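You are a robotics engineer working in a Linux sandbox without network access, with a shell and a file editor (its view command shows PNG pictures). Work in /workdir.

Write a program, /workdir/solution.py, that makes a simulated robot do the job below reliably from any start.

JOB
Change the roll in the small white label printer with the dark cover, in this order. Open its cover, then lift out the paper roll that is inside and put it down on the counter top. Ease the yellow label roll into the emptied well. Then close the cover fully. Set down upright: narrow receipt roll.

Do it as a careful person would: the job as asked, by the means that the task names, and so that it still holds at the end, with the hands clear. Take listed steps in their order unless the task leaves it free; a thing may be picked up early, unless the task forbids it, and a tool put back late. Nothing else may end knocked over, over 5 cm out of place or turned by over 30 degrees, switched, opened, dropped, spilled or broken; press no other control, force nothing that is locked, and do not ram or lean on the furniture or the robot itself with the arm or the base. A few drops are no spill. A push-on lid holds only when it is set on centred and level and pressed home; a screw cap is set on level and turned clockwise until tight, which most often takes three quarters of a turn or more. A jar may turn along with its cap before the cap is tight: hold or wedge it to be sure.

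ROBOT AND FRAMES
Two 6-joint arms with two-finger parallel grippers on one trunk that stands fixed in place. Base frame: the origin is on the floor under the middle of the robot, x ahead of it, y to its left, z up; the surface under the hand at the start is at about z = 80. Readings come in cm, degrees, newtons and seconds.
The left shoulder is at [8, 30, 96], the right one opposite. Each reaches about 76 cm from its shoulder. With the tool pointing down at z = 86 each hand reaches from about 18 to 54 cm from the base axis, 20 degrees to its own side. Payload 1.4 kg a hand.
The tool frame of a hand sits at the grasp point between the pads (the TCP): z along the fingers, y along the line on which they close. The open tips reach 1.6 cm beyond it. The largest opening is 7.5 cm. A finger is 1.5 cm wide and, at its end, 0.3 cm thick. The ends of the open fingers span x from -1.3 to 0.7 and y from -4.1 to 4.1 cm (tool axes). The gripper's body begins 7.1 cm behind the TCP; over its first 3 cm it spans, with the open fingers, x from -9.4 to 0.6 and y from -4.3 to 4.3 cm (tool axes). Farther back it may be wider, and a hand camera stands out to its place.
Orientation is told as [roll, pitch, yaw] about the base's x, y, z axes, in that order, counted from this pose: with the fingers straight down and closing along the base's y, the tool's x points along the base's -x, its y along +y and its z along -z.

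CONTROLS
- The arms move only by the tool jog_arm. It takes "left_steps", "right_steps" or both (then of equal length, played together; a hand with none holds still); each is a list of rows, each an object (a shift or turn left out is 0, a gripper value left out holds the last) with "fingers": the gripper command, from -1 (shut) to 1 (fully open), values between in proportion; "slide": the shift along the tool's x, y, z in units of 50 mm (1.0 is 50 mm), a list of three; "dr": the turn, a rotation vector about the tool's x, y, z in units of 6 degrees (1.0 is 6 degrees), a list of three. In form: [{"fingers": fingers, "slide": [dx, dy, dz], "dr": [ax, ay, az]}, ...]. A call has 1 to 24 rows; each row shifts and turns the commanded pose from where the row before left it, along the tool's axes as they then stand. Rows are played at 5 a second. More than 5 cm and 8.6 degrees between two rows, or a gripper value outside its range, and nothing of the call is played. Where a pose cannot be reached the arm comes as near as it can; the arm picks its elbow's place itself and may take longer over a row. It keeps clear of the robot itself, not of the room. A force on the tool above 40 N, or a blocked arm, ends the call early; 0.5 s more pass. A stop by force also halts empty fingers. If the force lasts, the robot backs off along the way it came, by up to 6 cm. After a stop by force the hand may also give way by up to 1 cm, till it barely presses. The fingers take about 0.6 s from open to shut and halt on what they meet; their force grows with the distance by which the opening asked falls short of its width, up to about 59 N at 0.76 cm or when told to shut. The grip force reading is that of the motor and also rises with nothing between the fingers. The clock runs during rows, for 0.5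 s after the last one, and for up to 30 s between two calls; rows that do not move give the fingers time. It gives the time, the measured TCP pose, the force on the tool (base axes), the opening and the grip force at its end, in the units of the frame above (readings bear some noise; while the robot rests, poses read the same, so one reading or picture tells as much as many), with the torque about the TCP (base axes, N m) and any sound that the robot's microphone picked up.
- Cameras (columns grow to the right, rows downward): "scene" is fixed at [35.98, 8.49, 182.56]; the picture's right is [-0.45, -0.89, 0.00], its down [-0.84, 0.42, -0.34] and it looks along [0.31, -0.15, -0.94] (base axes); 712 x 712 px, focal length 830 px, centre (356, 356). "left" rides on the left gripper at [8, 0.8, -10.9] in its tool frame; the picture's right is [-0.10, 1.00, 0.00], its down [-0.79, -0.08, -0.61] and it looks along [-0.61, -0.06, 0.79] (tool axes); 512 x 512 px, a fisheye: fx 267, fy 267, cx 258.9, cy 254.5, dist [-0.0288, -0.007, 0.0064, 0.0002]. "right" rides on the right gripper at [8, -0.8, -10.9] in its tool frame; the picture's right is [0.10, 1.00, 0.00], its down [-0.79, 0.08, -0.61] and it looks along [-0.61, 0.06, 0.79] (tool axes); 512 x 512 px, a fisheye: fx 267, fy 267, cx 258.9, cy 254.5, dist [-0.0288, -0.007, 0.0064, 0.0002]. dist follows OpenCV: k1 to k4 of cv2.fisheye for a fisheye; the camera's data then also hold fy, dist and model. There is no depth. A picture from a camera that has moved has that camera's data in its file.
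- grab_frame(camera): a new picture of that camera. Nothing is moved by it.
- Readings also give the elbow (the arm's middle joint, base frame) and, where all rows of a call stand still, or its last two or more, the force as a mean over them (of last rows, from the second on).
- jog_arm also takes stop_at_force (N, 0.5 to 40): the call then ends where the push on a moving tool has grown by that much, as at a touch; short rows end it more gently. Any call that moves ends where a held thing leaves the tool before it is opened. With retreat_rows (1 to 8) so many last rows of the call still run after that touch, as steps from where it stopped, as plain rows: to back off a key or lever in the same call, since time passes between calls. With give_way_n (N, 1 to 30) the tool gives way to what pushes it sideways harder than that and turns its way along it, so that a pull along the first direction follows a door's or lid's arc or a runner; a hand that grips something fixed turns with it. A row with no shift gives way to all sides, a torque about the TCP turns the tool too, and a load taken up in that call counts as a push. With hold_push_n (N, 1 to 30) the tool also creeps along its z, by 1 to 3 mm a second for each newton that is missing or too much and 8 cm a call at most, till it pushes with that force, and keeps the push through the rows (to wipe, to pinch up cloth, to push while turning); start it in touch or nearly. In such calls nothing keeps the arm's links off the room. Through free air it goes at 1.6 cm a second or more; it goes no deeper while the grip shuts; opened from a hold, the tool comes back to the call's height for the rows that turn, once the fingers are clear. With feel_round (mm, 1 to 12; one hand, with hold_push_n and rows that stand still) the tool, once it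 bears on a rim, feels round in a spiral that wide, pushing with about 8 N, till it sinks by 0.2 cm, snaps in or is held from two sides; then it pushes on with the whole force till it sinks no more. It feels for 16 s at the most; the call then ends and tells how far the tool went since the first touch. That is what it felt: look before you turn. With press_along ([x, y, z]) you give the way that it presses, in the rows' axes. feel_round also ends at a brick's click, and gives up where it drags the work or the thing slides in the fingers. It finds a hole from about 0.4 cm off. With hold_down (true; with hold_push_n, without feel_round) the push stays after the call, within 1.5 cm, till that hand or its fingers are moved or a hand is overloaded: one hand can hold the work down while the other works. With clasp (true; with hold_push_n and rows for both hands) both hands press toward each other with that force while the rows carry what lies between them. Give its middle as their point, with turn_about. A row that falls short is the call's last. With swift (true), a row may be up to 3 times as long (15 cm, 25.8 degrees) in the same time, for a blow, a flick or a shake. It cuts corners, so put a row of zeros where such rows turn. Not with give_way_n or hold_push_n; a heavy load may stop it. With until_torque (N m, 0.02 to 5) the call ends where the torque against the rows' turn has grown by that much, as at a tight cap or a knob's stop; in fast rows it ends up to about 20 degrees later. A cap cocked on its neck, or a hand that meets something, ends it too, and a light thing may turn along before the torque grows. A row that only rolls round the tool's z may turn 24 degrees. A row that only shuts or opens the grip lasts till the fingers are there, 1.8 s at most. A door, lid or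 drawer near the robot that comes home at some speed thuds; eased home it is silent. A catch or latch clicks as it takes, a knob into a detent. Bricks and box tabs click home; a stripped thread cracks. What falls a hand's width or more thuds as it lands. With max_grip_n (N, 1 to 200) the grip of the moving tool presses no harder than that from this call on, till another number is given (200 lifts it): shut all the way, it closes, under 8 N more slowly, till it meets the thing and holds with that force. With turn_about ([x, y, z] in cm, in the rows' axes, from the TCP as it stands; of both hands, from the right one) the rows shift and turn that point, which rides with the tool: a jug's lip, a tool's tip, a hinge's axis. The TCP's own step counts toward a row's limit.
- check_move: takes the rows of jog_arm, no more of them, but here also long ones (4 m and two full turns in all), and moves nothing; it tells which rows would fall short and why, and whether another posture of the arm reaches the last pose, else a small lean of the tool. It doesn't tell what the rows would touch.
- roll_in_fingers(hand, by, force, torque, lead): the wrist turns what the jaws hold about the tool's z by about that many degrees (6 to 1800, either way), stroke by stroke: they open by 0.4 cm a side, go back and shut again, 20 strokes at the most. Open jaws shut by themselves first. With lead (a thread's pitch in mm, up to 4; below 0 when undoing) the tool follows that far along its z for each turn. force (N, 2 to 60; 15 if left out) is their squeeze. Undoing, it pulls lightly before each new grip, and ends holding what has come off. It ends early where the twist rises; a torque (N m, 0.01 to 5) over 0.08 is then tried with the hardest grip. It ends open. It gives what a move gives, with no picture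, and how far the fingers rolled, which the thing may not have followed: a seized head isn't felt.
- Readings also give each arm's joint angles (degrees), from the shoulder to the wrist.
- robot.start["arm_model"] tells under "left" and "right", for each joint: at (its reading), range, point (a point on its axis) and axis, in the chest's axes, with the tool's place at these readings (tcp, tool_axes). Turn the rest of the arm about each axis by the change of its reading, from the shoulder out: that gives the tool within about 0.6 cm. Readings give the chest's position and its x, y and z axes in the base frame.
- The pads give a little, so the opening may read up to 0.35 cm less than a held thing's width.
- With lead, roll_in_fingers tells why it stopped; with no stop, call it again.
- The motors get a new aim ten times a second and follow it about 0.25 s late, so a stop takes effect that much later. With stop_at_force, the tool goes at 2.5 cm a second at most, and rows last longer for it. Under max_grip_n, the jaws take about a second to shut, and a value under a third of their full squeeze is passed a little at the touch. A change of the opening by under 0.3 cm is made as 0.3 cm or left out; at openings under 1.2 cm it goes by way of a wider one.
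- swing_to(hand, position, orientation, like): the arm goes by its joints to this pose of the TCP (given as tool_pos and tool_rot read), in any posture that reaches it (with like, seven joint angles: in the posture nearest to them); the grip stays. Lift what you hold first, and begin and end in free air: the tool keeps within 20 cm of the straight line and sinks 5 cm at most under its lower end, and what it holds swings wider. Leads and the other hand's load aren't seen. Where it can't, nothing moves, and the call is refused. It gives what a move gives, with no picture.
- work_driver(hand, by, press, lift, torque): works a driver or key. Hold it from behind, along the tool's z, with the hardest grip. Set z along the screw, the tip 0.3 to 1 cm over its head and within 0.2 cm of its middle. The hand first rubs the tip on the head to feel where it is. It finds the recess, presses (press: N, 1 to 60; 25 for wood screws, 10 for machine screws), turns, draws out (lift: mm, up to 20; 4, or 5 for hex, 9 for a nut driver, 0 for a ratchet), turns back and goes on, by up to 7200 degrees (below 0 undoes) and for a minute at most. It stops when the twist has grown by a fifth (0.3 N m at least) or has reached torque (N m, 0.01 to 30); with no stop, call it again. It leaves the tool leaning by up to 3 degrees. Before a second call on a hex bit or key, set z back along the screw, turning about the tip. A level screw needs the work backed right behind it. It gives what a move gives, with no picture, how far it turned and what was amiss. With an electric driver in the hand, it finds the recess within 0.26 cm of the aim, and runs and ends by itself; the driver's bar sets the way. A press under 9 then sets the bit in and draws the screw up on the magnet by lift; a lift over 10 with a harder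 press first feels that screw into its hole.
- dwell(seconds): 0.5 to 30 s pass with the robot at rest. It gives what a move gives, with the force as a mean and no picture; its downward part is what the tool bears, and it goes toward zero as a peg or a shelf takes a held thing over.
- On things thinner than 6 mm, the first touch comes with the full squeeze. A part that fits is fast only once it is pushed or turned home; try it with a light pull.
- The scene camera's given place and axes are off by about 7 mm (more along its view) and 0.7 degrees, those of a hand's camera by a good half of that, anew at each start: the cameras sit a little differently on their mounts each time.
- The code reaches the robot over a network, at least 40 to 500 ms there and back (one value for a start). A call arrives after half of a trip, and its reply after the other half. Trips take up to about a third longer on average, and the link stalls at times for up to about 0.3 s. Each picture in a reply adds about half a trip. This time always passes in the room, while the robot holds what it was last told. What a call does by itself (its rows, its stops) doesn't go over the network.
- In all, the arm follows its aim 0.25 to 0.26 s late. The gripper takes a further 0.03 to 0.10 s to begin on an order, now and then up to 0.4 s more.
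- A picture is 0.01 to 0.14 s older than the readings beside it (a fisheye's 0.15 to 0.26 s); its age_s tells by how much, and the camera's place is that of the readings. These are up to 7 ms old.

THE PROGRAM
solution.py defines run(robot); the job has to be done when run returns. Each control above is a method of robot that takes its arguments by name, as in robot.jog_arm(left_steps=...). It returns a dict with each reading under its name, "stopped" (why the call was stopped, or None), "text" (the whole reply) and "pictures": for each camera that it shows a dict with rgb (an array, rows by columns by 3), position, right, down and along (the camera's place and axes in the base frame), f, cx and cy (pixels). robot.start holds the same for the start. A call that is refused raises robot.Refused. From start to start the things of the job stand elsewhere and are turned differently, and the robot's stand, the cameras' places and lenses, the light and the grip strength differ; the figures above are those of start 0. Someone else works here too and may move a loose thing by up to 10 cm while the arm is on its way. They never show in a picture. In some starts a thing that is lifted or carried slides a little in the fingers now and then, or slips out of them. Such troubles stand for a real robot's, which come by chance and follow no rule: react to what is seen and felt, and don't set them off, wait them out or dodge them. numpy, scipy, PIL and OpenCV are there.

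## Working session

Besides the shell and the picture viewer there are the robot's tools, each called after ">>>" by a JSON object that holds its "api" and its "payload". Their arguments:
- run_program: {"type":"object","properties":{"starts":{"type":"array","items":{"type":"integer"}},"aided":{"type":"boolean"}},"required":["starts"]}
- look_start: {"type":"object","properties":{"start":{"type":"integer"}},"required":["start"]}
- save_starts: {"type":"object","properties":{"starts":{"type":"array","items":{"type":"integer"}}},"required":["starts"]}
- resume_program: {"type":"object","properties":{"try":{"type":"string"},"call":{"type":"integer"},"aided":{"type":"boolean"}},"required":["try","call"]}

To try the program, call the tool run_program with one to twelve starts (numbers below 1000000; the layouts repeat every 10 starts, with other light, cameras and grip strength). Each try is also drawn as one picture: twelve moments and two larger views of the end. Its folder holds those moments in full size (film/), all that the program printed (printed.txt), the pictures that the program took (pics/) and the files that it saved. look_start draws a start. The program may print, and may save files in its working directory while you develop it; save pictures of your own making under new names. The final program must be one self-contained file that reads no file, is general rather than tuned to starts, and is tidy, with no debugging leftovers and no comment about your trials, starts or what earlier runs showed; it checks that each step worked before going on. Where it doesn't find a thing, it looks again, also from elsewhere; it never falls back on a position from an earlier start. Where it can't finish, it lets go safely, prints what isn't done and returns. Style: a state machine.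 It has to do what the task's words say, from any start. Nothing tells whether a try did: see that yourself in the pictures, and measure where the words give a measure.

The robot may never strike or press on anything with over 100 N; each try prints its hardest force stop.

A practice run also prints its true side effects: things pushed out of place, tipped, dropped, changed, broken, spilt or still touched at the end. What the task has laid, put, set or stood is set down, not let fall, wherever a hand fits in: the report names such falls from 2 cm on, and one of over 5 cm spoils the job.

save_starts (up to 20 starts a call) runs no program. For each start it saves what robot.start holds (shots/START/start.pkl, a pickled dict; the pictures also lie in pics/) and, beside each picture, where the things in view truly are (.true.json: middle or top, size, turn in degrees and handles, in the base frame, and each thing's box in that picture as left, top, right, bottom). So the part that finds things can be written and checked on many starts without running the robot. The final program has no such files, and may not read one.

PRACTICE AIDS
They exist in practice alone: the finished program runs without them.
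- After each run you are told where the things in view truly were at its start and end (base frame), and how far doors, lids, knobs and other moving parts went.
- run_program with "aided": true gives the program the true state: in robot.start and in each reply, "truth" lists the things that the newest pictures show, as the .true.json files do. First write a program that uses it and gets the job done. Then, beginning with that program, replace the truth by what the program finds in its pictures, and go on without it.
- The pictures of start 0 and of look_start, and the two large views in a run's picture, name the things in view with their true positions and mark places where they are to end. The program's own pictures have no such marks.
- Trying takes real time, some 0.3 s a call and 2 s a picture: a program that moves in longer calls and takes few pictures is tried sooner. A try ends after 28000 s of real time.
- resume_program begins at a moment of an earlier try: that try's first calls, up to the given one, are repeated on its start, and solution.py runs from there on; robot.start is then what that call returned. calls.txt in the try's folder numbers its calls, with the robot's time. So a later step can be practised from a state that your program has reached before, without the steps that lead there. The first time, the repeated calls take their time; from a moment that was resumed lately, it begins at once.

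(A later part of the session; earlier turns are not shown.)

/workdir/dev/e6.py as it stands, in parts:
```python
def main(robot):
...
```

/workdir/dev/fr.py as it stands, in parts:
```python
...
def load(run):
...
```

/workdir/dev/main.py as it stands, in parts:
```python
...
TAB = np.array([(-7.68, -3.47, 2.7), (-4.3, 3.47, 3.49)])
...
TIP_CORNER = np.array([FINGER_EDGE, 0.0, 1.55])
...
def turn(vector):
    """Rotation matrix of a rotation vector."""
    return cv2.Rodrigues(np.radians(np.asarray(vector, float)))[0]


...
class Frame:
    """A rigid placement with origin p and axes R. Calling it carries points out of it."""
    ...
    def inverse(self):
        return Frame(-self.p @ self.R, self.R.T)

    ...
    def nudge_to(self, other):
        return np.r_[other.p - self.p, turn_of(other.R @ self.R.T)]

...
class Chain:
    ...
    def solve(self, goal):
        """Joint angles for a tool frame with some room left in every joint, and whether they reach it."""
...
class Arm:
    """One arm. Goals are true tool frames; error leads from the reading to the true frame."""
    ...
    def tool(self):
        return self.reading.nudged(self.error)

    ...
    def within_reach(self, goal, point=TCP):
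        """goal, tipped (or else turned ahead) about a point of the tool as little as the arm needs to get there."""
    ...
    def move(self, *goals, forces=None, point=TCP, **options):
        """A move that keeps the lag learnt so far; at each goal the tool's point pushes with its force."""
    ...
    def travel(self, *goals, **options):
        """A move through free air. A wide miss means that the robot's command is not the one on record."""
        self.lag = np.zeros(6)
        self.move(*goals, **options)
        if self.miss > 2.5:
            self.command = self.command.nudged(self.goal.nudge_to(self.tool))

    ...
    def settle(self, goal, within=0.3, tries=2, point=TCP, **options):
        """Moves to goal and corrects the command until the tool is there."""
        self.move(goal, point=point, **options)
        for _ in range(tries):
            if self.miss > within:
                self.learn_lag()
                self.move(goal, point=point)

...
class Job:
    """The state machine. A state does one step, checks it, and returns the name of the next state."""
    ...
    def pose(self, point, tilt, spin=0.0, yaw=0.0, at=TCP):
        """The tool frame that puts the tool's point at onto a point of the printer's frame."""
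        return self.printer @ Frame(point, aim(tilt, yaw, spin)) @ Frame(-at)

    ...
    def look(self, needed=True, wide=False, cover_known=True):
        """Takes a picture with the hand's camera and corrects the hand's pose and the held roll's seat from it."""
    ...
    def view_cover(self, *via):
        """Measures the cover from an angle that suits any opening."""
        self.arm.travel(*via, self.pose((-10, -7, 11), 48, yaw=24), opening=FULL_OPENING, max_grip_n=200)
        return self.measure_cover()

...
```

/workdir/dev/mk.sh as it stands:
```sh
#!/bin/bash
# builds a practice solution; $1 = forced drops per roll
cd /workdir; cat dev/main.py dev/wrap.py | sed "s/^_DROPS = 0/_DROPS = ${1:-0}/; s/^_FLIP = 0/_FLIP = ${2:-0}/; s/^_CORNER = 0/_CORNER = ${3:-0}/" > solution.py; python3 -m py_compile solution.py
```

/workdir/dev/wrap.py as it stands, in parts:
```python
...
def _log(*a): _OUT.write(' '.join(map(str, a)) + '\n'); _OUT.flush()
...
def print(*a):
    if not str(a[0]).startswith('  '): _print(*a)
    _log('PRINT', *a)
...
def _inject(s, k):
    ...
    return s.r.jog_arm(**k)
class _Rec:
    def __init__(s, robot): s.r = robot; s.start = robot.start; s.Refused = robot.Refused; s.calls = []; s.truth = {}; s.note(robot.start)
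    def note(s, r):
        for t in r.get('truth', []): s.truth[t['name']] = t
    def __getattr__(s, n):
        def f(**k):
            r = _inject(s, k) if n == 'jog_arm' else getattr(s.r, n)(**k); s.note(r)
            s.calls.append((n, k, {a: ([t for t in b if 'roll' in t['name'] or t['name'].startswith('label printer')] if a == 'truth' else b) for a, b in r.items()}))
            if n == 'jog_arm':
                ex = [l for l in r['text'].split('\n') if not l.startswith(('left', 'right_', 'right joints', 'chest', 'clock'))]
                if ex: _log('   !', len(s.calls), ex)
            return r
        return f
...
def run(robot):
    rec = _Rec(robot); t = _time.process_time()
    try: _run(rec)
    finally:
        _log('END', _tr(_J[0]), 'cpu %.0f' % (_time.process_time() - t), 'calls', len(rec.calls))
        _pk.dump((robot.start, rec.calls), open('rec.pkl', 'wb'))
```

```bash
cd /workdir && sed -n '/== latch_cover/,$p' runs/023_start32/out.txt | cut -c1-170 | grep -v "track\|PRINT" | sed -n 1,62p; echo; sed -n '/== latch_cover/,$p' runs/023_start12/out.txt | cut -c1-170 | grep -v "track\|PRINT"
```

```text
== latch_cover 112 t 175.9 P[72.0,-15.0,85.5]/0.0 W[51.9,1.6,82.2]/0 Y[72.0,-10.4,88.2]/0 lid 2.5
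    mv 113 tcp [-7.0 -0.1 8.8] tilt 47 miss [0.2 0.1 0.2] dev [-0.1 -0.2 0.3] lag [0.0 0.0 0.0] w 0.0 F [-14  -6  -4] 
    mv 115 tcp [-6.7 -0.2 5.9] tilt 47 miss [-0.0 0.2 0.7] dev [0.0 -0.4 -1.2] lag [0.0 0.0 0.0] w 0.0 F [10  4  2] 
    mv 116 tcp [-6.8 -0.1 6.5] tilt 48 miss [-0.0 0.1 0.1] dev [-0.0 -0.4 -1.2] lag [-0.0 0.1 0.6] w 0.0 F [-7 -3 -4] 
    mv 117 tcp [-6.8 0.0 5.6] tilt 48 miss [0.0 -0.0 -0.1] dev [1.0 0.1 1.7] lag [-0.0 0.1 0.6] w 0.0 F [8 3 5] 
    mv 118 tcp [-7.2 -0.2 5.3] tilt 47 miss [0.4 0.1 0.1] dev [2.1 0.5 4.9] lag [-0.0 0.1 0.6] w 0.0 F [-1 -1  5] 
    mv 119 tcp [-6.9 0.0 5.1] tilt 48 miss [0.1 -0.1 0.3] dev [3.5 0.9 6.9] lag [-0.0 0.1 0.6] w 0.0 F [3 2 9] 
    mv 120 tcp [-7.5 -0.2 4.9] tilt 46 miss [0.7 0.2 0.5] dev [4.6 1.3 8.6] lag [-0.0 0.1 0.6] w 0.0 F [ 1  0 11] 
   ! 121 ['stops so far: 1', 'stopped in row 4 (right hand): the arm was blocked (hand on something outside); the commanded pose is now the measured one']
== recover 121 t 189.5 P[72.0,-15.0,85.5]/0.0 W[51.9,1.6,82.2]/0 Y[72.0,-10.4,88.2]/0 lid 2.5
   ! 122 ['stops so far: 1']
    mv 122 tcp [-7.4 -0.4 7.1] tilt 47 miss [0.7 0.2 0.9] dev [-0.6 -0.2 -0.3] lag [0.0 0.0 0.0] w 0.0 F [-9 -4 -3] 
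== survey 122 t 190.8 P[72.0,-15.0,85.5]/0.0 W[51.9,1.6,82.2]/0 Y[72.0,-10.4,88.2]/0 lid 2.5
   ! 124 ['stops so far: 1']
    mv 124 tcp [-16.3 -2.2 13.0] tilt 42 miss [0.3 0.2 1.0] dev [0.1 -0.1 -1.1] lag [0.0 0.0 0.0] w 7.47 F [7 4 3] 
   ! 126 ['stops so far: 1']
    mv 126 tcp [-10.2 -6.9 10.2] tilt 46 miss [0.2 -0.1 0.8] dev [-0.6 0.1 -0.7] lag [0.0 0.0 0.0] w 7.47 F [-8  0 -3] 
  cover 2.8 0.51/28 P[72.0,-15.0,85.5]/0.0 W[51.9,1.6,82.2]/0 Y[72.0,-10.4,88.2]/0 lid 2.5
== latch_cover 127 t 196.1 P[72.0,-15.0,85.5]/0.0 W[51.9,1.6,82.2]/0 Y[72.0,-10.4,88.2]/0 lid 2.5
   ! 128 ['stops so far: 1']
    mv 128 tcp [-7.5 -0.1 8.0] tilt 45 miss [0.7 0.0 0.9] dev [-0.6 -0.1 -0.4] lag [0.0 0.0 0.0] w 0.0 F [-12  -6  -4] 
   ! 130 ['stops so far: 1']
    mv 130 tcp [-7.1 -0.0 5.9] tilt 46 miss [0.3 0.0 0.7] dev [-0.4 -0.1 -1.2] lag [0.0 0.0 0.0] w 0.0 F [9 2 2] 
   ! 131 ['stops so far: 1']
    mv 131 tcp [-7.0 -0.1 6.0] tilt 47 miss [0.2 0.1 0.6] dev [-0.5 -0.1 -1.7] lag [0.3 0.0 0.6] w 0.0 F [12  4  3] 
   ! 132 ['stops so far: 1']
    mv 132 tcp [-6.8 -0.0 6.6] tilt 48 miss [-0.0 0.0 0.1] dev [-0.6 -0.1 -2.1] lag [0.4 0.1 1.1] w 0.0 F [-2 -2 -3] 
   ! 133 ['stops so far: 1']
    mv 133 tcp [-6.8 -0.0 5.8] tilt 48 miss [0.0 0.0 -0.3] dev [0.6 0.2 1.4] lag [0.4 0.1 1.1] w 0.0 F [7 2 6] 
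   ! 134 ['stops so far: 1']
    mv 134 tcp [-6.8 0.0 5.5] tilt 49 miss [-0.0 -0.0 -0.0] dev [1.9 0.6 4.4] lag [0.4 0.1 1.1] w 0.0 F [-3 -1  5] 
   ! 135 ['stops so far: 1']
    mv 135 tcp [-7.3 -0.3 5.3] tilt 47 miss [0.5 0.3 0.1] dev [3.0 0.9 6.8] lag [0.4 0.1 1.1] w 0.0 F [ 5  1 11] 
   ! 136 ['stops so far: 2', 'stopped in row 4 (right hand): the arm was blocked (hand on something outside); the commanded pose is now the measured one']
== recover 136 t 209.8 P[72.0,-15.0,85.5]/0.0 W[51.9,1.6,82.2]/0 Y[72.0,-10.5,88.2]/0 lid 2.5
   ! 137 ['stops so far: 2']
    mv 137 tcp [-7.4 -0.4 7.0] tilt 47 miss [0.6 0.2 1.0] dev [-0.5 -0.1 -0.5] lag [0.0 0.0 0.0] w 0.0 F [-8 -5 -4] 
== survey 137 t 211.1 P[72.0,-15.0,85.5]/0.0 W[51.9,1.6,82.2]/0 Y[72.0,-10.5,88.2]/0 lid 2.5
   ! 139 ['stops so far: 2']
    mv 139 tcp [-16.4 -2.2 12.9] tilt 42 miss [0.4 0.2 1.1] dev [0.0 -0.1 -1.2] lag [0.0 0.0 0.0] w 7.5 F [2 1 0] 
   ! 141 ['stops so far: 2']
    mv 141 tcp [-10.3 -7.0 10.3] tilt 46 miss [0.3 0.0 0.7] dev [-0.3 0.1 -0.3] lag [0.0 0.0 0.0] w 7.5 F [-9 -1 -4] 
  cover 2.8 0.51/28 P[72.0,-15.0,85.5]/0.0 W[51.9,1.6,82.2]/0 Y[72.0,-10.5,88.2]/0 lid 2.5
== latch_cover 142 t 216.5 P[72.0,-15.0,85.5]/0.0 W[51.9,1.6,82.2]/0 Y[72.0,-10.5,88.2]/0 lid 2.5
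   ! 143 ['stops so far: 2']
    mv 143 tcp [-7.3 0.1 8.3] tilt 46 miss [0.5 -0.1 0.7] dev [-0.3 -0.0 -0.2] lag [0.0 0.0 0.0] w 0.0 F [-13  -6  -4] 
   ! 145 ['stops so far: 2']
    mv 145 tcp [-7.0 0.0 5.9] tilt 47 miss [0.2 -0.0 0.8] dev [-0.3 -0.1 -1.3] lag [0.0 0.0 0.0] w 0.0 F [7 2 2] 
   ! 146 ['stops so far: 2']
    mv 146 tcp [-6.9 -0.1 5.9] tilt 47 miss [0.2 0.1 0.7] dev [-0.4 -0.0 -1.9] lag [0.2 -0.0 0.6] w 0.0 F [7 3 2] 
   ! 147 ['stops so far: 2']
    mv 147 tcp [-6.8 -0.0 6.8] tilt 48 miss [-0.0 -0.0 -0.2] dev [-0.5 -0.1 -1.8] lag [0.3 0.0 1.2] w 0.0 F [3 0 0] 
   ! 148 ['stops so far: 2']
    mv 148 tcp [-6.9 0.0 5.7] tilt 48 miss [0.1 -0.0 -0.3] dev [0.6 0.3 1.2] lag [0.3 0.0 1.2] w 0.0 F [3 1 4] 
   ! 149 ['stops so far: 2']
    mv 149 tcp [-7.1 -0.1 5.5] tilt 48 miss [0.3 0.1 -0.0] dev [1.9 0.7 4.4] lag [0.3 0.0 1.2] w 0.0 F [-3 -1  5] 
   ! 150 ['stops so far: 2']
    mv 150 tcp [-7.2 -0.2 5.2] tilt 47 miss [0.5 0.2 0.2] dev [2.9 0.9 6.4] lag [0.3 0.0 1.2] w 0.0 F [-8 -3  6] 
   ! 151 ['stops so far: 3', 'stopped in row 5 (right hand): the arm was blocked (hand on something outside); the commanded pose is now the measured one']
== recover 151 t 230.2 P[72.0,-15.0,85.5]/0.0 W[51.9,1.6,82.2]/0 Y[72.0,-10.5,88.2]/0 lid 2.5
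   ! 152 ['stops so far: 3']
    mv 152 tcp [-7.5 -0.5 7.3] tilt 47 miss [0.8 0.3 0.8] dev [-0.8 -0.2 -0.3] lag [0.0 0.0 0.0] w 0.0 F [-9 -3 -2] 

== latch_cover 114 t 165.2 P[72.0,-15.0,85.5]/0.0 W[55.4,-0.4,82.2]/0 Y[72.1,-10.6,88.2]/0 lid 2.4
    mv 115 tcp [-6.8 -0.1 8.4] tilt 47 miss [0.0 0.1 0.6] dev [0.1 -0.1 -0.1] lag [0.0 0.0 0.0] w 0.0 F [-12  -6  -6] 
    mv 117 tcp [-6.6 -0.1 5.7] tilt 47 miss [-0.1 0.1 1.0] dev [0.1 -0.4 -1.5] lag [0.0 0.0 0.0] w 0.0 F [10  3  1] 
    mv 118 tcp [-6.7 -0.1 7.3] tilt 49 miss [-0.1 0.1 -0.6] dev [0.1 -0.3 -0.7] lag [-0.1 0.1 0.8] w 0.0 F [8 2 3] 
    mv 119 tcp [-7.0 -0.0 7.0] tilt 48 miss [0.2 0.0 -0.3] dev [0.1 -0.1 0.5] lag [-0.2 0.1 0.3] w 0.0 F [2 0 1] 
    mv 120 tcp [-6.8 0.1 5.4] tilt 48 miss [0.0 -0.1 0.1] dev [1.2 0.2 2.1] lag [-0.2 0.1 0.3] w 0.0 F [12  4  5] 
    mv 121 tcp [-7.0 0.1 5.1] tilt 47 miss [0.2 -0.1 0.3] dev [2.3 0.7 4.5] lag [-0.2 0.1 0.3] w 0.0 F [-2 -1  6] 
    mv 122 tcp [-7.2 -0.1 5.0] tilt 47 miss [0.4 0.1 0.5] dev [3.3 0.9 6.8] lag [-0.2 0.1 0.3] w 0.0 F [1 1 8] 
    mv 123 tcp [-7.3 -0.2 4.7] tilt 46 miss [0.5 0.1 0.8] dev [4.5 1.2 8.6] lag [-0.2 0.1 0.3] w 0.0 F [-2  0 10] 
   ! 124 ['heard: click', 'stops so far: 1', 'stopped in row 4 (right hand): the arm was blocked (hand on something outside); the commanded pose is now the measured one']
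== recover 124 t 178.0 P[72.0,-15.0,85.5]/0.0 W[55.4,-0.4,82.2]/0 Y[72.1,-10.6,88.2]/0 lid -0.0
   ! 125 ['stops so far: 1']
    mv 125 tcp [-7.6 -0.3 7.0] tilt 45 miss [0.5 0.1 1.0] dev [-0.4 -0.1 -0.5] lag [0.0 0.0 0.0] w 0.0 F [-9 -5 -3] 
== survey 125 t 179.2 P[72.0,-15.0,85.5]/0.0 W[55.4,-0.4,82.2]/0 Y[72.1,-10.6,88.2]/0 lid -0.0
   ! 127 ['stops so far: 1']
    mv 127 tcp [-16.4 -2.2 13.1] tilt 42 miss [0.4 0.2 0.9] dev [0.0 -0.1 -1.0] lag [0.0 0.0 0.0] w 7.49 F [5 2 3] 
   ! 129 ['stops so far: 1']
    mv 129 tcp [-10.2 -6.8 10.2] tilt 46 miss [0.2 -0.2 0.8] dev [-0.6 0.2 -0.7] lag [0.0 0.0 0.0] w 7.49 F [-4  0 -1] 
  cover 0.4 0.62/35 P[72.0,-15.0,85.5]/0.0 W[55.4,-0.4,82.2]/0 Y[72.1,-10.6,88.2]/0 lid -0.0
== check 130 t 183.9 P[72.0,-15.0,85.5]/0.0 W[55.4,-0.4,82.2]/0 Y[72.1,-10.6,88.2]/0 lid -0.0
   ! 131 ['stops so far: 1']
    mv 131 tcp [-17.3 10.1 5.3] tilt 33 miss [0.9 0.1 0.7] dev [-0.7 -0.1 -0.2] lag [0.0 0.0 0.0] w 7.49 F [-8 -4 -3] 
  spot 132 old roll hand True 0.80/48 [-16.5 10.2 -8.8] up true [-16.6 10.2 -8.8] tilt 0
   ! 133 ['stops so far: 1']
    mv 133 tcp [-17.5 9.5 8.4] tilt 35 miss [0.5 0.0 0.6] dev [-0.5 -0.1 -1.3] lag [0.0 0.0 0.0] w 7.49 F [10  6  4] 
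END P[72.0,-15.0,85.5]/0.0 W[55.4,-0.4,82.2]/0 Y[72.1,-10.6,88.2]/0 lid -0.0 cpu 9 calls 133
```

```bash
cd /workdir && for r in 023_start32 023_start23 023_start29 023_start12; do echo $r; grep "CORNER\|centred" runs/$r/out.txt; done
```

```text
023_start32
CORNER [3.0 0.0]
  centred true [2.6 -0.3 -2.8] tilt 0
  centred true [-0.5 -0.5 -2.8] tilt 0
023_start23
CORNER [-3.0 3.0]
  centred true [0.0 0.6 -2.8] tilt 0
023_start29
CORNER [3.0 -3.0]
  centred true [-0.3 -0.3 -2.8] tilt 0
023_start12
CORNER [0.0 -3.0]
  centred true [-0.3 -0.8 -2.8] tilt 0
  centred true [0.2 -0.3 -2.8] tilt 0
```

```bash
cd /workdir && for r in runs/01[7-9]_* runs/02*; do echo -n "$r: "; grep -A1 "heard: click" $r/out.txt | grep -B0 "mv" | tail -1 | sed -E 's/.*(tilt [0-9]+).*(dev \[[^]]*\]).*(F \[[^]]*\]).*/\1 \2 \3/' | tr -d '\n'; echo; done; cd dev; python3 - <<'E'
import pickle
st,calls=pickle.load(open('../runs/023_start32/rec.pkl','rb'))
for i in list(range(116,122))+list(range(132,136)):
    n,k,r=calls[i]
    print(i+1,n,len(k.get('right_steps',[])),r.get('clock'),r.get('right_tool_pos'),r.get('right_joint angles') or [a for a in r if 'joint' in a], r.get('right_wrist_force'),r.get('right_moment'))
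print(calls[120][2]['text'])
E
```

```text
runs/017_start2: tilt 44 dev [5.2 1.5 9.4] F [-7 -2 11]
runs/017_start3: tilt 31 dev [4.4 0.7 6.5] F [ 3  1 16]
runs/017_start4: tilt 32 dev [3.0 0.6 6.0] F [ 2  0 16]
runs/017_start5: tilt 35 dev [3.6 0.9 6.5] F [-5 -3  9]
runs/017_start6: tilt 31 dev [4.0 0.7 6.7] F [ 1  1 17]
runs/018_start6: tilt 31 dev [5.3 0.6 7.6] F [ 1  0 18]
runs/018_start7: tilt 31 dev [2.7 0.6 4.7] F [-3 -1  8]
runs/018_start8: tilt 30 dev [5.6 1.4 7.7] F [-5 -1 14]
runs/018_start9: tilt 30 dev [2.2 0.1 4.2] F [-6 -1  7]
runs/019_start10: tilt 34 dev [2.6 0.4 5.3] F [ 3  0 11]
runs/019_start11: tilt 30 dev [3.8 0.7 5.4] F [-1  0 11]
runs/019_start13: tilt 31 dev [3.3 0.2 5.4] F [-4 -1  9]
runs/020_start14: 
runs/021_start14: tilt 32 dev [3.5 0.9 6.3] F [ 0  0 16]
runs/022_start20: tilt 34 dev [4.7 1.2 7.8] F [-3 -1 12]
runs/022_start21: tilt 31 dev [2.7 0.4 4.5] F [1 0 9]
runs/022_start22: tilt 46 dev [4.6 1.1 8.5] F [ 4  1 12]
runs/022_start24: tilt 32 dev [2.2 0.4 5.0] F [ 0  1 14]
runs/023_start12: 
runs/023_start23: tilt 31 dev [5.6 0.9 7.6] F [ 0 -1 17]
runs/023_start29: tilt 31 dev [4.5 0.4 6.5] F [ 0  0 14]
runs/023_start32: 
117 jog_arm 6 182.6 [65.12, -9.94, 97.53] [21.8, 50.0, 0.0, 46.2, 34.8, 105.1, 14.0] [8.3, 3.4, 5.1] [0.01, 0.0, 0.05]
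118 jog_arm 6 184.5 [64.77, -10.13, 97.3] [21.8, 49.9, 0.0, 46.1, 36.1, 105.5, 14.1] [-1.3, -0.8, 5.4] [-0.04, -0.02, 0.02]
119 jog_arm 4 186.0 [65.06, -9.93, 97.12] [21.8, 50.3, 0.0, 46.2, 35.0, 105.2, 14.0] [2.8, 1.8, 9.1] [-0.06, 0.01, -0.05]
120 jog_arm 4 187.5 [64.45, -10.16, 96.91] [21.9, 49.9, 0.0, 46.4, 36.7, 105.3, 14.1] [1.1, 0.3, 11.1] [0.02, -0.07, 0.03]
121 jog_arm 4 189.5 [65.21, -10.18, 97.74] [21.8, 49.6, 0.0, 46.8, 34.1, 106.0, 14.0] [-2.7, -2.3, 0.2] [0.03, -0.15, -0.04]
122 jog_arm 3 190.8 [64.55, -10.41, 99.12] [21.8, 51.5, 0.0, 38.8, 42.5, 105.8, 14.0] [-9.0, -4.2, -2.9] [-0.01, -0.06, -0.04]
133 jog_arm 7 204.2 [65.06, -10.02, 97.49] [21.7, 50.0, 0.0, 46.2, 35.1, 105.2, 13.9] [6.9, 1.8, 5.9] [-0.05, 0.08, -0.03]
134 jog_arm 6 206.1 [65.08, -9.96, 97.22] [21.8, 49.5, 0.0, 47.8, 33.5, 105.2, 13.8] [-2.8, -1.0, 5.0] [0.01, -0.12, -0.06]
135 jog_arm 5 207.8 [64.59, -10.28, 97.07] [21.7, 49.3, 0.0, 47.7, 35.3, 105.1, 13.9] [4.8, 1.4, 10.6] [-0.02, -0.01, -0.04]
136 jog_arm 4 209.8 [65.1, -10.19, 97.72] [21.8, 48.8, 0.0, 48.3, 33.1, 105.8, 13.8] [-0.9, -1.0, 0.2] [0.0, -0.08, -0.05]
clock: 189.5
left_tool_pos: [39.76, 30.06, 88.54]
left_tool_rot: [-0.3, -0.2, 0.0]
left_wrist_force: [1.0, 0.0, -0.2]
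left_moment: [0.01, 0.01, 0.01]
left_gripper_width: 7.5
left_gripper_force: 0.1
left_joint angles: [-0.2, 26.6, 0.0, 93.3, 59.9, 89.7, -0.2]
left_elbow: [19.81, 30.08, 119.61]
right_tool_pos: [65.21, -10.18, 97.74]
right_tool_rot: [0.9, -51.4, -0.1]
right_wrist_force: [-2.7, -2.3, 0.2]
right_moment: [0.03, -0.15, -0.04]
right_gripper_width: 0.0
right_gripper_force: 38.9
right_joint angles: [21.8, 49.6, 0.0, 46.8, 34.1, 106.0, 14.0]
right_elbow: [26.51, -21.81, 113.11]
right joints allow a turn about the tool's z of: [100.0, -130.0]
chest position: [-0.01, 0.01, 95.98]
chest axes: [[1.0, 0.0, 0.0], [0.0, 1.0, 0.0], [0.0, 0.0, 1.0]]
stops so far: 1
stopped in row 4 (right hand): the arm was blocked (hand on something outside); the commanded pose is now the measured one
```

```bash
cd /workdir && cat > solution.py <<'E'
import numpy as np
from scipy.spatial.transform import Rotation
def run(robot):
    r = robot.start
    def show(r):
        print(r['clock'], r['right_tool_pos'], r['right_tool_rot'], r['right_wrist_force'], [l for l in r['text'].split('\n') if not l.startswith(('left', 'right_', 'right joints', 'chest', 'clock'))], [t['now'] for t in r.get('truth', []) if t['name'] == 'label printer lid'])
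    show(r)
    R = Rotation.from_euler('xyz', r['right_tool_rot'], degrees=True).as_matrix() @ np.diag([-1., 1, -1])
    d = np.array([-0.42, -0.11, -0.9]) @ R
    for f in (4, 8, 12, 16, 20, 24):
        r = robot.jog_arm(right_steps=[{'slide': [0, 0, 0]}] * 5, hold_push_n=f, press_along=d.tolist())
        show(r)
        if 'click' in r['text']: break
    show(robot.grab_frame(camera='right') | {k: v for k, v in r.items() if k.startswith(('right', 'clock'))})
E
```

```text
(no output)
```

>>> {"api": "resume_program", "payload": {"try": "023_start32", "call": 117, "aided": true}}

```text
start 32: the program ran to its end; ended at 194 s after 7 calls; force stops 0; side effects: label printer lid is still touched; picture: runs/024_start32/film.png
truly, at the start (base frame, cm): label printer lid middle [70.6, -10.6, 92.2], turned to -0.0 degrees (shut 0.0, open 79.0); narrow receipt roll middle [72.0, -10.6, 88.2], turned 90.0 degrees; sales counter top top [64.5, 30.0, 80.0], turned -90.0 degrees; yellow label roll middle [42.8, -16.3, 82.2], turned -121.0 degrees; bundle of void invoices middle [43.5, 42.0, 80.3], turned -90.0 degrees; fresh ribbon cassette middle [40.5, -54.0, 81.4], turned -90.0 degrees; label printer print key middle [65.8, -21.4, 91.7], slid to -0.0 (shut 0.0, open 0.4); label printer middle [72.0, -15.0, 85.5], turned -90.0 degrees; sales counter third upper drawer middle [47.9, -3.5, 61.9], slid to 0.0 (shut 0.0, open 28.5); label printer power switch middle [77.5, -22.9, 91.5], turned to -7.0 degrees (shut -7.0, open 7.0); receipt printer lid middle [76.1, 16.9, 90.2], turned to -0.0 degrees (shut 0.0, open 79.0); wad of banknotes middle [42.5, 68.0, 80.5], turned -90.0 degrees; receipt printer print key middle [72.3, 7.1, 89.7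], slid to -0.0 (shut 0.0, open 0.4); uv note checker power switch middle [79.7, 33.0, 94.5], turned to -7.0 degrees (shut -7.0, open 7.0); dot matrix invoice printer lid middle [75.8, -47.8, 95.0], turned to -0.0 degrees (shut 0.0, open 79.0); banknote counter start key middle [69.3, 57.6, 95.7], slid to -0.0 (shut 0.0, open 0.4)
truly, at the end (base frame, cm): label printer lid middle [70.6, -10.5, 92.5], turned to 2.4 degrees (shut 0.0, open 79.0); narrow receipt roll middle [51.9, 1.6, 82.2], turned 106.0 degrees; sales counter top top [64.5, 30.0, 80.0], turned -90.0 degrees; yellow label roll middle [72.0, -10.4, 88.2], turned -147.0 degrees; label printer print key middle [65.8, -21.4, 91.8], slid to -0.0 (shut 0.0, open 0.4); label printer middle [72.0, -15.0, 85.5], turned -90.0 degrees; bundle of void invoices middle [43.5, 42.0, 80.3], turned -90.0 degrees; label printer power switch middle [77.5, -22.9, 91.5], turned to -7.0 degrees (shut -7.0, open 7.0); receipt printer print key middle [72.3, 7.1, 89.7], slid to -0.0 (shut 0.0, open 0.4); receipt printer power switch middle [82.0, 5.6, 89.5], turned to -7.0 degrees (shut -7.0, open 7.0); receipt printer middle [77.5, 13.0, 84.5], turned -90.0 degrees; label printer cord middle [89.6, -21.3, 83.7]; receipt printer lid middle [76.1, 16.9, 90.2], turned to -0.0 degrees (shut 0.0, open 79.0); label printer plug middle [97.6, -21.0, 93.0], turned -90.0 degrees; receipt printer cord middle [93.0, 6.4, 82.8]; receipt printer plug middle [97.6, 6.0, 93.0], turned -90.0 degrees
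truly, parts that move: label printer lid turns from 0 (shut) to 79 (open) degrees: -0 at the start, -0 to 83.2 on the way, 2.4 at the end; label printer print key slides from 0 (shut) to 4 (open) mm: -0 at the start, -0 to -0 on the way, -0 at the end; sales counter third upper drawer slides from 0 (shut) to 285 (open) mm: 0 at the start, 0 to 0 on the way, 0 at the end; label printer power switch turns from -7 (shut) to 7 (open) degrees: -7 at the start, -7 to -7 on the way, -7 at the end; receipt printer lid turns from 0 (shut) to 79 (open) degrees: -0 at the start, -0 to -0 on the way, -0 at the end; receipt printer print key slides from 0 (shut) to 4 (open) mm: -0 at the start, -0 to -0 on the way, -0 at the end; uv note checker power switch turns from -7 (shut) to 7 (open) degrees: -7 at the start, -7 to -7 on the way, -7 at the end; dot matrix invoice printer lid turns from 0 (shut) to 79 (open) degrees: -0 at the start, -0 to -0 on the way, -0 at the end
182.6 [65.12, -9.94, 97.51] [1.6, -50.7, 0.1] [7.8, 3.3, 4.7] [] [2.4]
184.3 [65.09, -9.94, 97.5] [2.2, -51.8, -0.5] [12.2, 4.8, 5.4] [] [2.4]
186.0 [64.96, -9.97, 97.41] [3.5, -53.7, -1.5] [8.2, 3.0, 5.5] [] [2.4]
187.7 [64.75, -10.02, 97.31] [5.4, -56.3, -3.1] [4.7, 1.0, 7.2] [] [2.3]
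189.3 [64.57, -9.98, 97.15] [8.3, -59.8, -5.7] [5.5, 0.7, 7.6] [] [2.2]
191.5 [64.96, -9.93, 98.02] [15.6, -65.9, -12.8] [-0.1, -0.6, -0.2] ['stops so far: 1', 'stopped in row 5 (right hand): the arm was blocked (hand on something outside); the commanded pose is now the measured one'] [2.5]
193.2 [65.23, -9.73, 97.3] [21.3, -68.7, -18.0] [4.9, 1.8, 4.3] ['stops so far: 1'] [2.4]
193.2 [65.23, -9.73, 97.3] [21.3, -68.7, -18.0] [4.9, 1.8, 4.3] ['taken'] [2.4]
```

```bash
cd /workdir/dev && cat > t16.py <<'E'
from rep import *
import re
for run in sorted(glob.glob('../runs/01[7-9]_*')+glob.glob('../runs/02[0-3]_*')):
    try: st,calls=pickle.load(open(run+'/rec.pkl','rb'))
    except Exception: continue
    a=Arm(type('R',(),{'start':st}),'right'); cmd=a.reading; out=[]
    for i,(n,k,r) in enumerate(calls):
        if n!='jog_arm': continue
        rows=k['right_steps']; m=re.search(r'stopped in row (\d+)',r['text']); before=a.reading; q0=np.array(a.reply['right_joint angles'])
        if m: rows=rows[:int(m.group(1))]
        for row in rows: cmd=cmd@Frame(np.array(row.get('slide',[0,0,0]))*5,turn(np.array(row.get('dr',[0,0,0]))*6))
        a.reply=r
        blocked='blocked' in r['text']
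        at,q=(before,q0) if blocked else (a.reading,np.array(r['right_joint angles']))
        d=at.nudge_to(cmd)
        if np.linalg.norm(d[:3])>8:
            qc=a.chain.solve(cmd)[0]; qa=a.chain.solve(at)[0]
            print(run[8:],i+1,'BLOCK' if blocked else 'ok   ','rows %d/%d'%(len(rows),len(k['right_steps'])),'dist %.1f ang %.1f'%(np.linalg.norm(d[:3]),np.linalg.norm(d[3:])),qc-qa,'click' if 'click' in r['text'] else '')
        if r['stopped'] or 'out of reach' in r['text']: cmd=a.reading
E
python3 t16.py
```

```text
017_start2 85 ok    rows 24/24 dist 8.7 ang 14.1 [-0.2  2.1  3.4  8.7  0.3  0.4] 
017_start2 97 ok    rows 4/4 dist 8.6 ang 14.5 [ 0.   3.1  4.8  6.4 -1.8 -0.4] 
017_start2 98 ok    rows 5/5 dist 10.8 ang 18.7 [ 0.1  5.   4.1  9.5 -1.8 -0.1] click
018_start6 92 ok    rows 3/3 dist 8.3 ang 15.4 [ 0.4  5.6  3.6  6.1 -0.8  0.4] 
018_start6 93 ok    rows 3/3 dist 9.3 ang 17.6 [ 0.3  6.1  4.4  7.2 -0.9  0.4] click
018_start8 93 ok    rows 3/3 dist 8.5 ang 16.1 [-0.2  5.8  3.1  7.2 -0.4  0.1] 
018_start8 94 ok    rows 3/3 dist 9.6 ang 18.6 [-0.4  6.   4.   8.7 -0.7  0. ] click
019_start10 109 ok    rows 17/17 dist 21.3 ang 8.3 [  0.6  47.  -66.4  20.2   6.8   5.9] 
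019_start13 91 ok    rows 14/14 dist 10.2 ang 1.1 [ -4.7  20.8 -28.8   8.3  -3.9  -3.3] 
022_start20 111 ok    rows 4/4 dist 9.2 ang 17.0 [-0.1  5.9  2.8  8.3 -1.1 -0.2] click
022_start22 111 ok    rows 24/24 dist 8.0 ang 13.2 [0.2 2.4 2.1 8.7 0.8 0.2] 
022_start22 123 ok    rows 4/4 dist 9.8 ang 17.0 [ 0.2  4.8  2.7  9.4 -1.5  0.2] click
023_start12 123 ok    rows 4/4 dist 9.8 ang 16.7 [ 0.1  4.2  4.1  8.3 -1.6 -0.3] 
023_start12 124 BLOCK rows 4/4 dist 12.2 ang 21.4 [ 0.2  5.2  4.9 11.1 -1.9 -0.3] click
023_start23 108 ok    rows 3/3 dist 8.4 ang 15.5 [ 0.1  5.3  4.   6.1 -0.5  0.1] 
023_start23 109 ok    rows 3/3 dist 9.5 ang 18.1 [ 0.   5.9  4.5  7.8 -0.7  0.2] click
023_start32 120 ok    rows 4/4 dist 9.8 ang 17.2 [ 0.   4.3  3.8  8.8 -1.7 -0.4] 
023_start32 121 BLOCK rows 4/4 dist 12.6 ang 21.5 [ 0.   6.1  4.8 10.4 -2.2 -0.4] 
023_start32 136 BLOCK rows 4/4 dist 9.8 ang 16.2 [ 0.2  5.3  2.7  8.2 -0.9  0.2] 
023_start32 151 BLOCK rows 5/5 dist 10.1 ang 17.9 [-0.   5.1  2.3 10.5 -1.3  0.1] 
023_start32 166 ok    rows 5/5 dist 8.8 ang 14.9 [-0.1  5.3  1.5  7.9 -1.2 -0.2] 
023_start32 167 BLOCK rows 4/4 dist 11.2 ang 19.5 [-0.   6.5  2.3 10.6 -1.6 -0.2] 
023_start32 181 BLOCK rows 5/5 dist 10.7 ang 19.1 [-0.   5.3  2.5 11.2 -1.2 -0.1] 
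023_start32 195 ok    rows 4/4 dist 10.3 ang 18.0 [-0.   5.4  2.4 10.2 -1.2  0.1] 
023_start32 196 BLOCK rows 5/5 dist 13.2 ang 23.8 [-0.1  6.6  3.3 13.8 -1.9  0.2] 
023_start32 211 ok    rows 4/4 dist 9.8 ang 17.1 [-0.1  5.3  1.9  9.9 -1.1  0.1] 
023_start32 212 BLOCK rows 4/4 dist 12.3 ang 21.6 [-0.2  6.5  3.  12.2 -1.4  0.2] 
023_start32 227 BLOCK rows 4/4 dist 9.8 ang 16.4 [ 0.1  4.8  3.3  8.3 -1.2  0.1] 
```

```bash
cd /workdir && python3 - <<'E'
s=open('dev/wrap.py').read()
s=s.replace("""            r = _inject(s, k) if n == 'jog_arm' else getattr(s.r, n)(**k); s.note(r)
""","""            if len(s.calls) < len(_OLD):
                n0, k0, r = _OLD[len(s.calls)]; assert n0 == n, (len(s.calls), n0, n)
            else: r = _inject(s, k) if n == 'jog_arm' else getattr(s.r, n)(**k)
            s.note(r)
""")
s=s.replace("s.start = robot.start; s.Refused","s.start = _START or robot.start; s.Refused").replace("s.note(robot.start)","s.note(s.start)")
s=s.replace("class _Rec:","""_RESUME = ''
_START, _OLD = None, []
if _RESUME:
    _START, _OLD = _pk.load(open('/workdir/runs/%s/rec.pkl' % _RESUME.split(':')[0], 'rb')); _OLD = _OLD[:int(_RESUME.split(':')[1])]
class _Rec:""")
s=s.replace("_pk.dump((robot.start, rec.calls)","_pk.dump((rec.start, rec.calls)")
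open('dev/wrap.py','w').write(s)
open('dev/mk.sh','w').write('''#!/bin/bash
# builds a practice solution; env: DROPS (forced drops per roll), FLIP, CORNER, RESUME=run:call, EXTRA=file
cd /workdir; cat dev/main.py dev/wrap.py $EXTRA | sed "s/^_DROPS = 0/_DROPS = ${DROPS:-0}/; s/^_FLIP = 0/_FLIP = ${FLIP:-0}/; s/^_CORNER = 0/_CORNER = ${CORNER:-0}/; s/^_RESUME = ''/_RESUME = '$RESUME'/" > solution.py; python3 -m py_compile solution.py
''')
E
cat > dev/x_latch.py <<'E'

def _latch(self):
    arm = self.arm
    above = arm.within_reach(self.pose((-6.1, 0, TAB[1, 2] + 3.9), 32, at=TIP_CORNER), TIP_CORNER)
    goal = above + -3.5 * Z
    arm.travel(above, opening=0)
    self.look(needed=False)
    arm.settle(goal + 1.2 * Z, 0.35, step=1.0)
    arm.heard = ""
    arm.move(goal, forces=[-Z * 3], point=TIP_CORNER, step=0.7, rest=0)
    for force in range(8, 33, 4):
        _log('force', force)
        arm.move(goal, goal, goal, goal, forces=np.outer([force, force, force, 3], -Z), point=TIP_CORNER, step=2.5, rest=0)
        _log('heard', arm.heard)
    arm.move(goal, above, step=1.5, rest=0)
    self.view_cover()
    return "finished"
Job.latch_cover = _latch
E
CORNER=1 RESUME=023_start32:112 EXTRA=dev/x_latch.py dev/mk.sh
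```

```text
(no output)
```

>>> {"api": "resume_program", "payload": {"try": "023_start32", "call": 112, "aided": true}}

```text
start 32: the program ran to its end; ended at 219 s after 15 calls; force stops 0; side effects: none; picture: runs/025_start32/film.png
truly, at the start (base frame, cm): label printer lid middle [70.6, -10.6, 92.2], turned to -0.0 degrees (shut 0.0, open 79.0); narrow receipt roll middle [72.0, -10.6, 88.2], turned 90.0 degrees; sales counter top top [64.5, 30.0, 80.0], turned -90.0 degrees; yellow label roll middle [42.8, -16.3, 82.2], turned -121.0 degrees; bundle of void invoices middle [43.5, 42.0, 80.3], turned -90.0 degrees; fresh ribbon cassette middle [40.5, -54.0, 81.4], turned -90.0 degrees; label printer print key middle [65.8, -21.4, 91.7], slid to -0.0 (shut 0.0, open 0.4); label printer middle [72.0, -15.0, 85.5], turned -90.0 degrees; sales counter third upper drawer middle [47.9, -3.5, 61.9], slid to 0.0 (shut 0.0, open 28.5); label printer power switch middle [77.5, -22.9, 91.5], turned to -7.0 degrees (shut -7.0, open 7.0); receipt printer lid middle [76.1, 16.9, 90.2], turned to -0.0 degrees (shut 0.0, open 79.0); wad of banknotes middle [42.5, 68.0, 80.5], turned -90.0 degrees; receipt printer print key middle [72.3, 7.1, 89.7], slid to -0.0 (shut 0.0, open 0.4); uv note checker power switch middle [79.7, 33.0, 94.5], turned to -7.0 degrees (shut -7.0, open 7.0); dot matrix invoice printer lid middle [75.8, -47.8, 95.0], turned to -0.0 degrees (shut 0.0, open 79.0); banknote counter start key middle [69.3, 57.6, 95.7], slid to -0.0 (shut 0.0, open 0.4)
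truly, at the end (base frame, cm): label printer lid middle [70.7, -10.5, 92.2], turned to -0.0 degrees (shut 0.0, open 79.0); narrow receipt roll middle [51.9, 1.6, 82.2], turned 106.0 degrees; sales counter top top [64.5, 30.0, 80.0], turned -90.0 degrees; yellow label roll middle [72.1, -10.4, 88.2], turned -148.0 degrees; label printer print key middle [65.9, -21.3, 91.8], slid to -0.0 (shut 0.0, open 0.4); bundle of void invoices middle [43.5, 42.0, 80.3], turned -90.0 degrees; label printer middle [72.1, -15.0, 85.5], turned -90.0 degrees; label printer power switch middle [77.6, -22.9, 91.5], turned to -7.0 degrees (shut -7.0, open 7.0); receipt printer print key middle [72.3, 7.1, 89.7], slid to -0.0 (shut 0.0, open 0.4); receipt printer power switch middle [82.0, 5.6, 89.5], turned to -7.0 degrees (shut -7.0, open 7.0); label printer cord middle [89.6, -21.3, 83.7]; dot matrix invoice printer lid middle [75.8, -47.8, 95.0], turned to -0.0 degrees (shut 0.0, open 79.0); label printer plug middle [97.6, -21.0, 93.0], turned -90.0 degrees; receipt printer middle [77.5, 13.0, 84.5], turned -90.0 degrees; receipt printer lid middle [76.1, 16.9, 90.2], turned to -0.0 degrees (shut 0.0, open 79.0); wad of banknotes middle [42.5, 68.0, 80.5], turned -90.0 degrees
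truly, parts that move: label printer lid turns from 0 (shut) to 79 (open) degrees: -0 at the start, -0 to 83.2 on the way, -0 at the end; label printer print key slides from 0 (shut) to 4 (open) mm: -0 at the start, -0 to -0 on the way, -0 at the end; sales counter third upper drawer slides from 0 (shut) to 285 (open) mm: 0 at the start, 0 to 0 on the way, 0 at the end; label printer power switch turns from -7 (shut) to 7 (open) degrees: -7 at the start, -7 to -7 on the way, -7 at the end; receipt printer lid turns from 0 (shut) to 79 (open) degrees: -0 at the start, -0 to -0 on the way, -0 at the end; receipt printer print key slides from 0 (shut) to 4 (open) mm: -0 at the start, -0 to -0 on the way, -0 at the end; uv note checker power switch turns from -7 (shut) to 7 (open) degrees: -7 at the start, -7 to -7 on the way, -7 at the end; dot matrix invoice printer lid turns from 0 (shut) to 79 (open) degrees: -0 at the start, -0 to -0 on the way, -0 at the end
Not done: close the cover
```

```bash
cd /workdir && sed -n '/== draw_cover/,$p' runs/025_start32/out.txt | cut -c1-170
```

```text
== draw_cover 105 t 155.0 P[72.0,-15.0,85.5]/0.0 W[51.9,1.6,82.2]/0 Y[72.0,-10.4,88.2]/0 lid 83.2
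    mv 106 tcp [-3.2 -1.0 17.2] tilt 95 miss [-0.1 -0.0 0.1] dev [-0.1 -0.1 -0.1] lag [0.0 0.0 0.0] w 0.0 F [-6 -2  0] 
    mv 107 tcp [6.6 -1.1 17.8] tilt 96 miss [0.1 0.0 -0.5] dev [-0.3 0.0 1.2] lag [0.0 0.0 0.0] w 0.0 F [-18  -6  -2] 
    mv 110 tcp [-6.0 -0.9 5.7] tilt 53 miss [-0.8 -0.1 -1.3] dev [1.1 0.1 1.7] lag [0.0 0.0 0.0] w 0.0 F [7 2 4] 
    mv 111 tcp [-9.9 -7.0 11.2] tilt 48 miss [-0.1 0.0 -0.2] dev [0.3 0.1 -0.4] lag [0.0 0.0 0.0] w 7.44 F [6 0 2] 
  track 112 True 0.94/171 [0.7 -0.3 -0.8 0.2 3.0 -1.1]
  cover 2.9 0.52/29 P[72.0,-15.0,85.5]/0.0 W[51.9,1.6,82.2]/0 Y[72.0,-10.4,88.2]/0 lid 2.5
    mv 113 tcp [-7.0 -0.1 8.4] tilt 47 miss [0.3 0.1 0.6] dev [-0.1 -0.2 -0.1] lag [0.0 0.0 0.0] w 0.0 F [-12  -5  -7] 
  track 114 True 0.94/204 [0.8 -0.7 -0.9 -0.2 2.6 -1.1]
    mv 115 tcp [-6.7 -0.2 5.8] tilt 47 miss [-0.1 0.2 0.8] dev [0.1 -0.4 -1.3] lag [0.0 0.0 0.0] w 0.0 F [9 5 2] 
    mv 116 tcp [-6.8 -0.1 6.6] tilt 48 miss [-0.0 0.0 0.0] dev [0.0 -0.3 -1.2] lag [-0.1 0.1 0.6] w 0.0 F [4 1 1] 
    mv 117 tcp [-6.9 -0.0 5.6] tilt 48 miss [0.1 -0.0 -0.2] dev [1.0 0.1 1.7] lag [-0.1 0.1 0.6] w 0.0 F [9 5 4] 
force 8
    mv 118 tcp [-7.2 -0.2 5.5] tilt 47 miss [0.5 0.2 -0.1] dev [0.7 -0.0 2.1] lag [-0.1 0.1 0.6] w 0.0 F [-10  -4  -1] 
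heard 
force 12
    mv 119 tcp [-7.1 -0.2 5.5] tilt 47 miss [0.3 0.2 -0.1] dev [0.9 -0.0 2.1] lag [-0.1 0.1 0.6] w 0.0 F [-13  -6  -2] 
heard 
force 16
    mv 120 tcp [-7.2 -0.2 5.5] tilt 47 miss [0.4 0.2 -0.1] dev [0.8 -0.0 2.1] lag [-0.1 0.1 0.6] w 0.0 F [-11  -5  -2] 
heard 
force 20
   ! 121 ['heard: click']
    mv 121 tcp [-7.4 -0.2 5.1] tilt 47 miss [0.6 0.2 0.3] dev [0.6 -0.0 1.7] lag [-0.1 0.1 0.6] w 0.0 F [6 2 3] 
heard click
force 24
    mv 122 tcp [-7.6 -0.4 5.0] tilt 46 miss [0.8 0.4 0.4] dev [0.4 -0.2 1.6] lag [-0.1 0.1 0.6] w 0.0 F [-13  -7  -2] 
heard click
force 28
    mv 123 tcp [-10.1 -0.5 0.7] tilt 37 miss [3.3 0.5 4.7] dev [-2.1 -0.3 -2.7] lag [-0.1 0.1 0.6] w 0.0 F [-9 -4 -5] 
heard click
force 32
    mv 124 tcp [-9.0 -0.3 2.1] tilt 41 miss [2.3 0.3 3.4] dev [-1.1 -0.1 -1.3] lag [-0.1 0.1 0.6] w 0.0 F [-10  -4  -5] 
heard click
    mv 125 tcp [-6.9 0.5 10.7] tilt 50 miss [0.1 -0.5 -1.8] dev [0.1 0.4 1.7] lag [-0.1 0.1 0.6] w 0.0 F [-12  -4  -3] 
    mv 126 tcp [-10.2 -7.0 10.8] tilt 47 miss [0.2 0.0 0.2] dev [0.1 0.1 -0.3] lag [0.0 0.0 0.0] w 7.5 F [9 2 2] 
  track 127 True 1.00/164 [0.6 -0.3 -0.8 0.1 2.9 -0.9]
  cover 0.3 0.46/26 P[72.1,-15.0,85.5]/0.0 W[51.9,1.6,82.2]/0 Y[72.1,-10.4,88.2]/0 lid -0.0
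PRINT Not done: close the cover
END P[72.1,-15.0,85.5]/0.0 W[51.9,1.6,82.2]/0 Y[72.1,-10.4,88.2]/0 lid -0.0 cpu 7 calls 127
```

```bash
cd /workdir && cat > dev/x_latch.py <<'E'

def _latch(self):
    arm = self.arm
    above = arm.within_reach(self.pose((-5.6, 0, TAB[1, 2] + 3.9), 32, at=TIP_CORNER), TIP_CORNER)
    goal = above + -3.5 * Z
    arm.travel(above, opening=0)
    self.look(needed=False)
    back = self.printer.R[:, 0]
    for bias, force in itertools.product((0, 0.15, 0.3), (16, 24, 30)):
        arm.settle(goal + 1.0 * Z, 0.35, step=1.0)
        arm.heard = ""
        arm.move(goal, forces=[-Z * 3], point=TIP_CORNER, step=0.7, rest=0)
        a = self.printer.inverse(arm.tool(TIP_CORNER))
        arm.move(goal, goal, goal, goal, forces=np.outer([force, force, force, 3], bias * back - Z), point=TIP_CORNER, step=2.5, rest=0)
        _log('force', bias, force, a, self.printer.inverse(arm.tool(TIP_CORNER)) - a, arm.heard)
    arm.move(goal, above, step=1.5, rest=0)
    self.view_cover()
    return "finished"
Job.latch_cover = _latch
E
CORNER=1 RESUME=023_start32:112 EXTRA=dev/x_latch.py dev/mk.sh
for r in runs/01[7-9]_* runs/02[0-3]*; do echo -n "$(basename $r):"; sed -n '/== latch_cover/,/heard: click/p' $r/out.txt | grep "mv" | awk '{ for(i=1;i<=NF;i++) if($i=="dev") z=$(i+3); sub(/\]/,"",z); if (z>1.4) n++ } END {printf "%d ", 3*(n+1)}'; done
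```

```text
017_start2:12 017_start3:15 017_start4:12 017_start5:12 017_start6:15 018_start6:18 018_start7:9 018_start8:18 018_start9:9 019_start10:6 019_start11:9 019_start13:9 020_start14:3 021_start14:12 022_start20:15 022_start21:9 022_start22:12 022_start24:9 023_start12:15 023_start23:18 023_start29:15 023_start32:75 
```

>>> {"api": "resume_program", "payload": {"try": "023_start32", "call": 112, "aided": true}}

```text
start 32: the program ran to its end; ended at 218 s after 21 calls; force stops 1, the hardest at 40 N; side effects: none; picture: runs/026_start32/film.png
truly, at the start (base frame, cm): label printer lid middle [70.6, -10.6, 92.2], turned to -0.0 degrees (shut 0.0, open 79.0); narrow receipt roll middle [72.0, -10.6, 88.2], turned 90.0 degrees; sales counter top top [64.5, 30.0, 80.0], turned -90.0 degrees; yellow label roll middle [42.8, -16.3, 82.2], turned -121.0 degrees; bundle of void invoices middle [43.5, 42.0, 80.3], turned -90.0 degrees; fresh ribbon cassette middle [40.5, -54.0, 81.4], turned -90.0 degrees; label printer print key middle [65.8, -21.4, 91.7], slid to -0.0 (shut 0.0, open 0.4); label printer middle [72.0, -15.0, 85.5], turned -90.0 degrees; sales counter third upper drawer middle [47.9, -3.5, 61.9], slid to 0.0 (shut 0.0, open 28.5); label printer power switch middle [77.5, -22.9, 91.5], turned to -7.0 degrees (shut -7.0, open 7.0); receipt printer lid middle [76.1, 16.9, 90.2], turned to -0.0 degrees (shut 0.0, open 79.0); wad of banknotes middle [42.5, 68.0, 80.5], turned -90.0 degrees; receipt printer print key middle [72.3, 7.1, 89.7], slid to -0.0 (shut 0.0, open 0.4); uv note checker power switch middle [79.7, 33.0, 94.5], turned to -7.0 degrees (shut -7.0, open 7.0); dot matrix invoice printer lid middle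 [75.8, -47.8, 95.0], turned to -0.0 degrees (shut 0.0, open 79.0); banknote counter start key middle [69.3, 57.6, 95.7], slid to -0.0 (shut 0.0, open 0.4)
truly, at the end (base frame, cm): label printer lid middle [70.7, -10.5, 92.2], turned to -0.0 degrees (shut 0.0, open 79.0); narrow receipt roll middle [51.9, 1.6, 82.2], turned 106.0 degrees; sales counter top top [64.5, 30.0, 80.0], turned -90.0 degrees; yellow label roll middle [72.0, -10.4, 88.2], turned -148.0 degrees; bundle of void invoices middle [43.5, 42.0, 80.3], turned -90.0 degrees; receipt printer print key middle [72.3, 7.1, 89.7], slid to -0.0 (shut 0.0, open 0.4); label printer print key middle [65.9, -21.4, 91.8], slid to -0.0 (shut 0.0, open 0.4); label printer middle [72.1, -15.0, 85.5], turned -90.0 degrees; receipt printer lid middle [76.1, 16.9, 90.2], turned to -0.0 degrees (shut 0.0, open 79.0); receipt printer power switch middle [82.0, 5.6, 89.5], turned to -7.0 degrees (shut -7.0, open 7.0); receipt printer middle [77.5, 13.0, 84.5], turned -90.0 degrees; label printer power switch middle [77.6, -22.9, 91.5], turned to -7.0 degrees (shut -7.0, open 7.0); wad of banknotes middle [42.5, 68.0, 80.5], turned -90.0 degrees; sales counter third upper drawer middle [47.9, -3.5, 61.9], slid to 0.0 (shut 0.0, open 28.5); uv note checker power switch middle [79.7, 33.0, 94.5], turned to -7.0 degrees (shut -7.0, open 7.0); banknote counter start key middle [69.3, 57.6, 95.7], slid to -0.0 (shut 0.0, open 0.4)
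truly, parts that move: label printer lid turns from 0 (shut) to 79 (open) degrees: -0 at the start, -0 to 2.5 on the way, -0 at the end; label printer print key slides from 0 (shut) to 4 (open) mm: -0 at the start, -0 to -0 on the way, -0 at the end; sales counter third upper drawer slides from 0 (shut) to 285 (open) mm: 0 at the start, 0 to 0 on the way, 0 at the end; label printer power switch turns from -7 (shut) to 7 (open) degrees: -7 at the start, -7 to -7 on the way, -7 at the end; receipt printer lid turns from 0 (shut) to 79 (open) degrees: -0 at the start, -0 to -0 on the way, -0 at the end; receipt printer print key slides from 0 (shut) to 4 (open) mm: -0 at the start, -0 to -0 on the way, -0 at the end; uv note checker power switch turns from -7 (shut) to 7 (open) degrees: -7 at the start, -7 to -7 on the way, -7 at the end; dot matrix invoice printer lid turns from 0 (shut) to 79 (open) degrees: -0 at the start, -0 to -0 on the way, -0 at the end
latch_cover: the move was cut short (stopped in row 8 (right hand): the force on the tool passed its limit at 40 N (the readings are from after the stop); the commanded pose is now the measured one)
The roll is changed and the cover is shut.
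```

```bash
cd /workdir && grep "^force\|END" runs/026_start32/out.txt | cut -c1-170
```

```text
force 0 16 [-5.5 0.0 4.1] [-0.3 -0.2 -0.1] 
force 0 24 [-5.6 0.0 4.1] [-0.6 -0.3 -0.6] click
END P[72.1,-15.0,85.5]/0.0 W[51.9,1.6,82.2]/0 Y[72.0,-10.4,88.2]/0 lid -0.0 cpu 8 calls 133
```

```bash
cd /workdir && sed -i 's/(16, 24, 30)/(18, 22, 26)/; s/step=2.5, rest=0)/step=2.0, rest=0)/' dev/x_latch.py && CORNER=1 RESUME=023_start32:112 EXTRA=dev/x_latch.py dev/mk.sh
```

```text
(no output)
```

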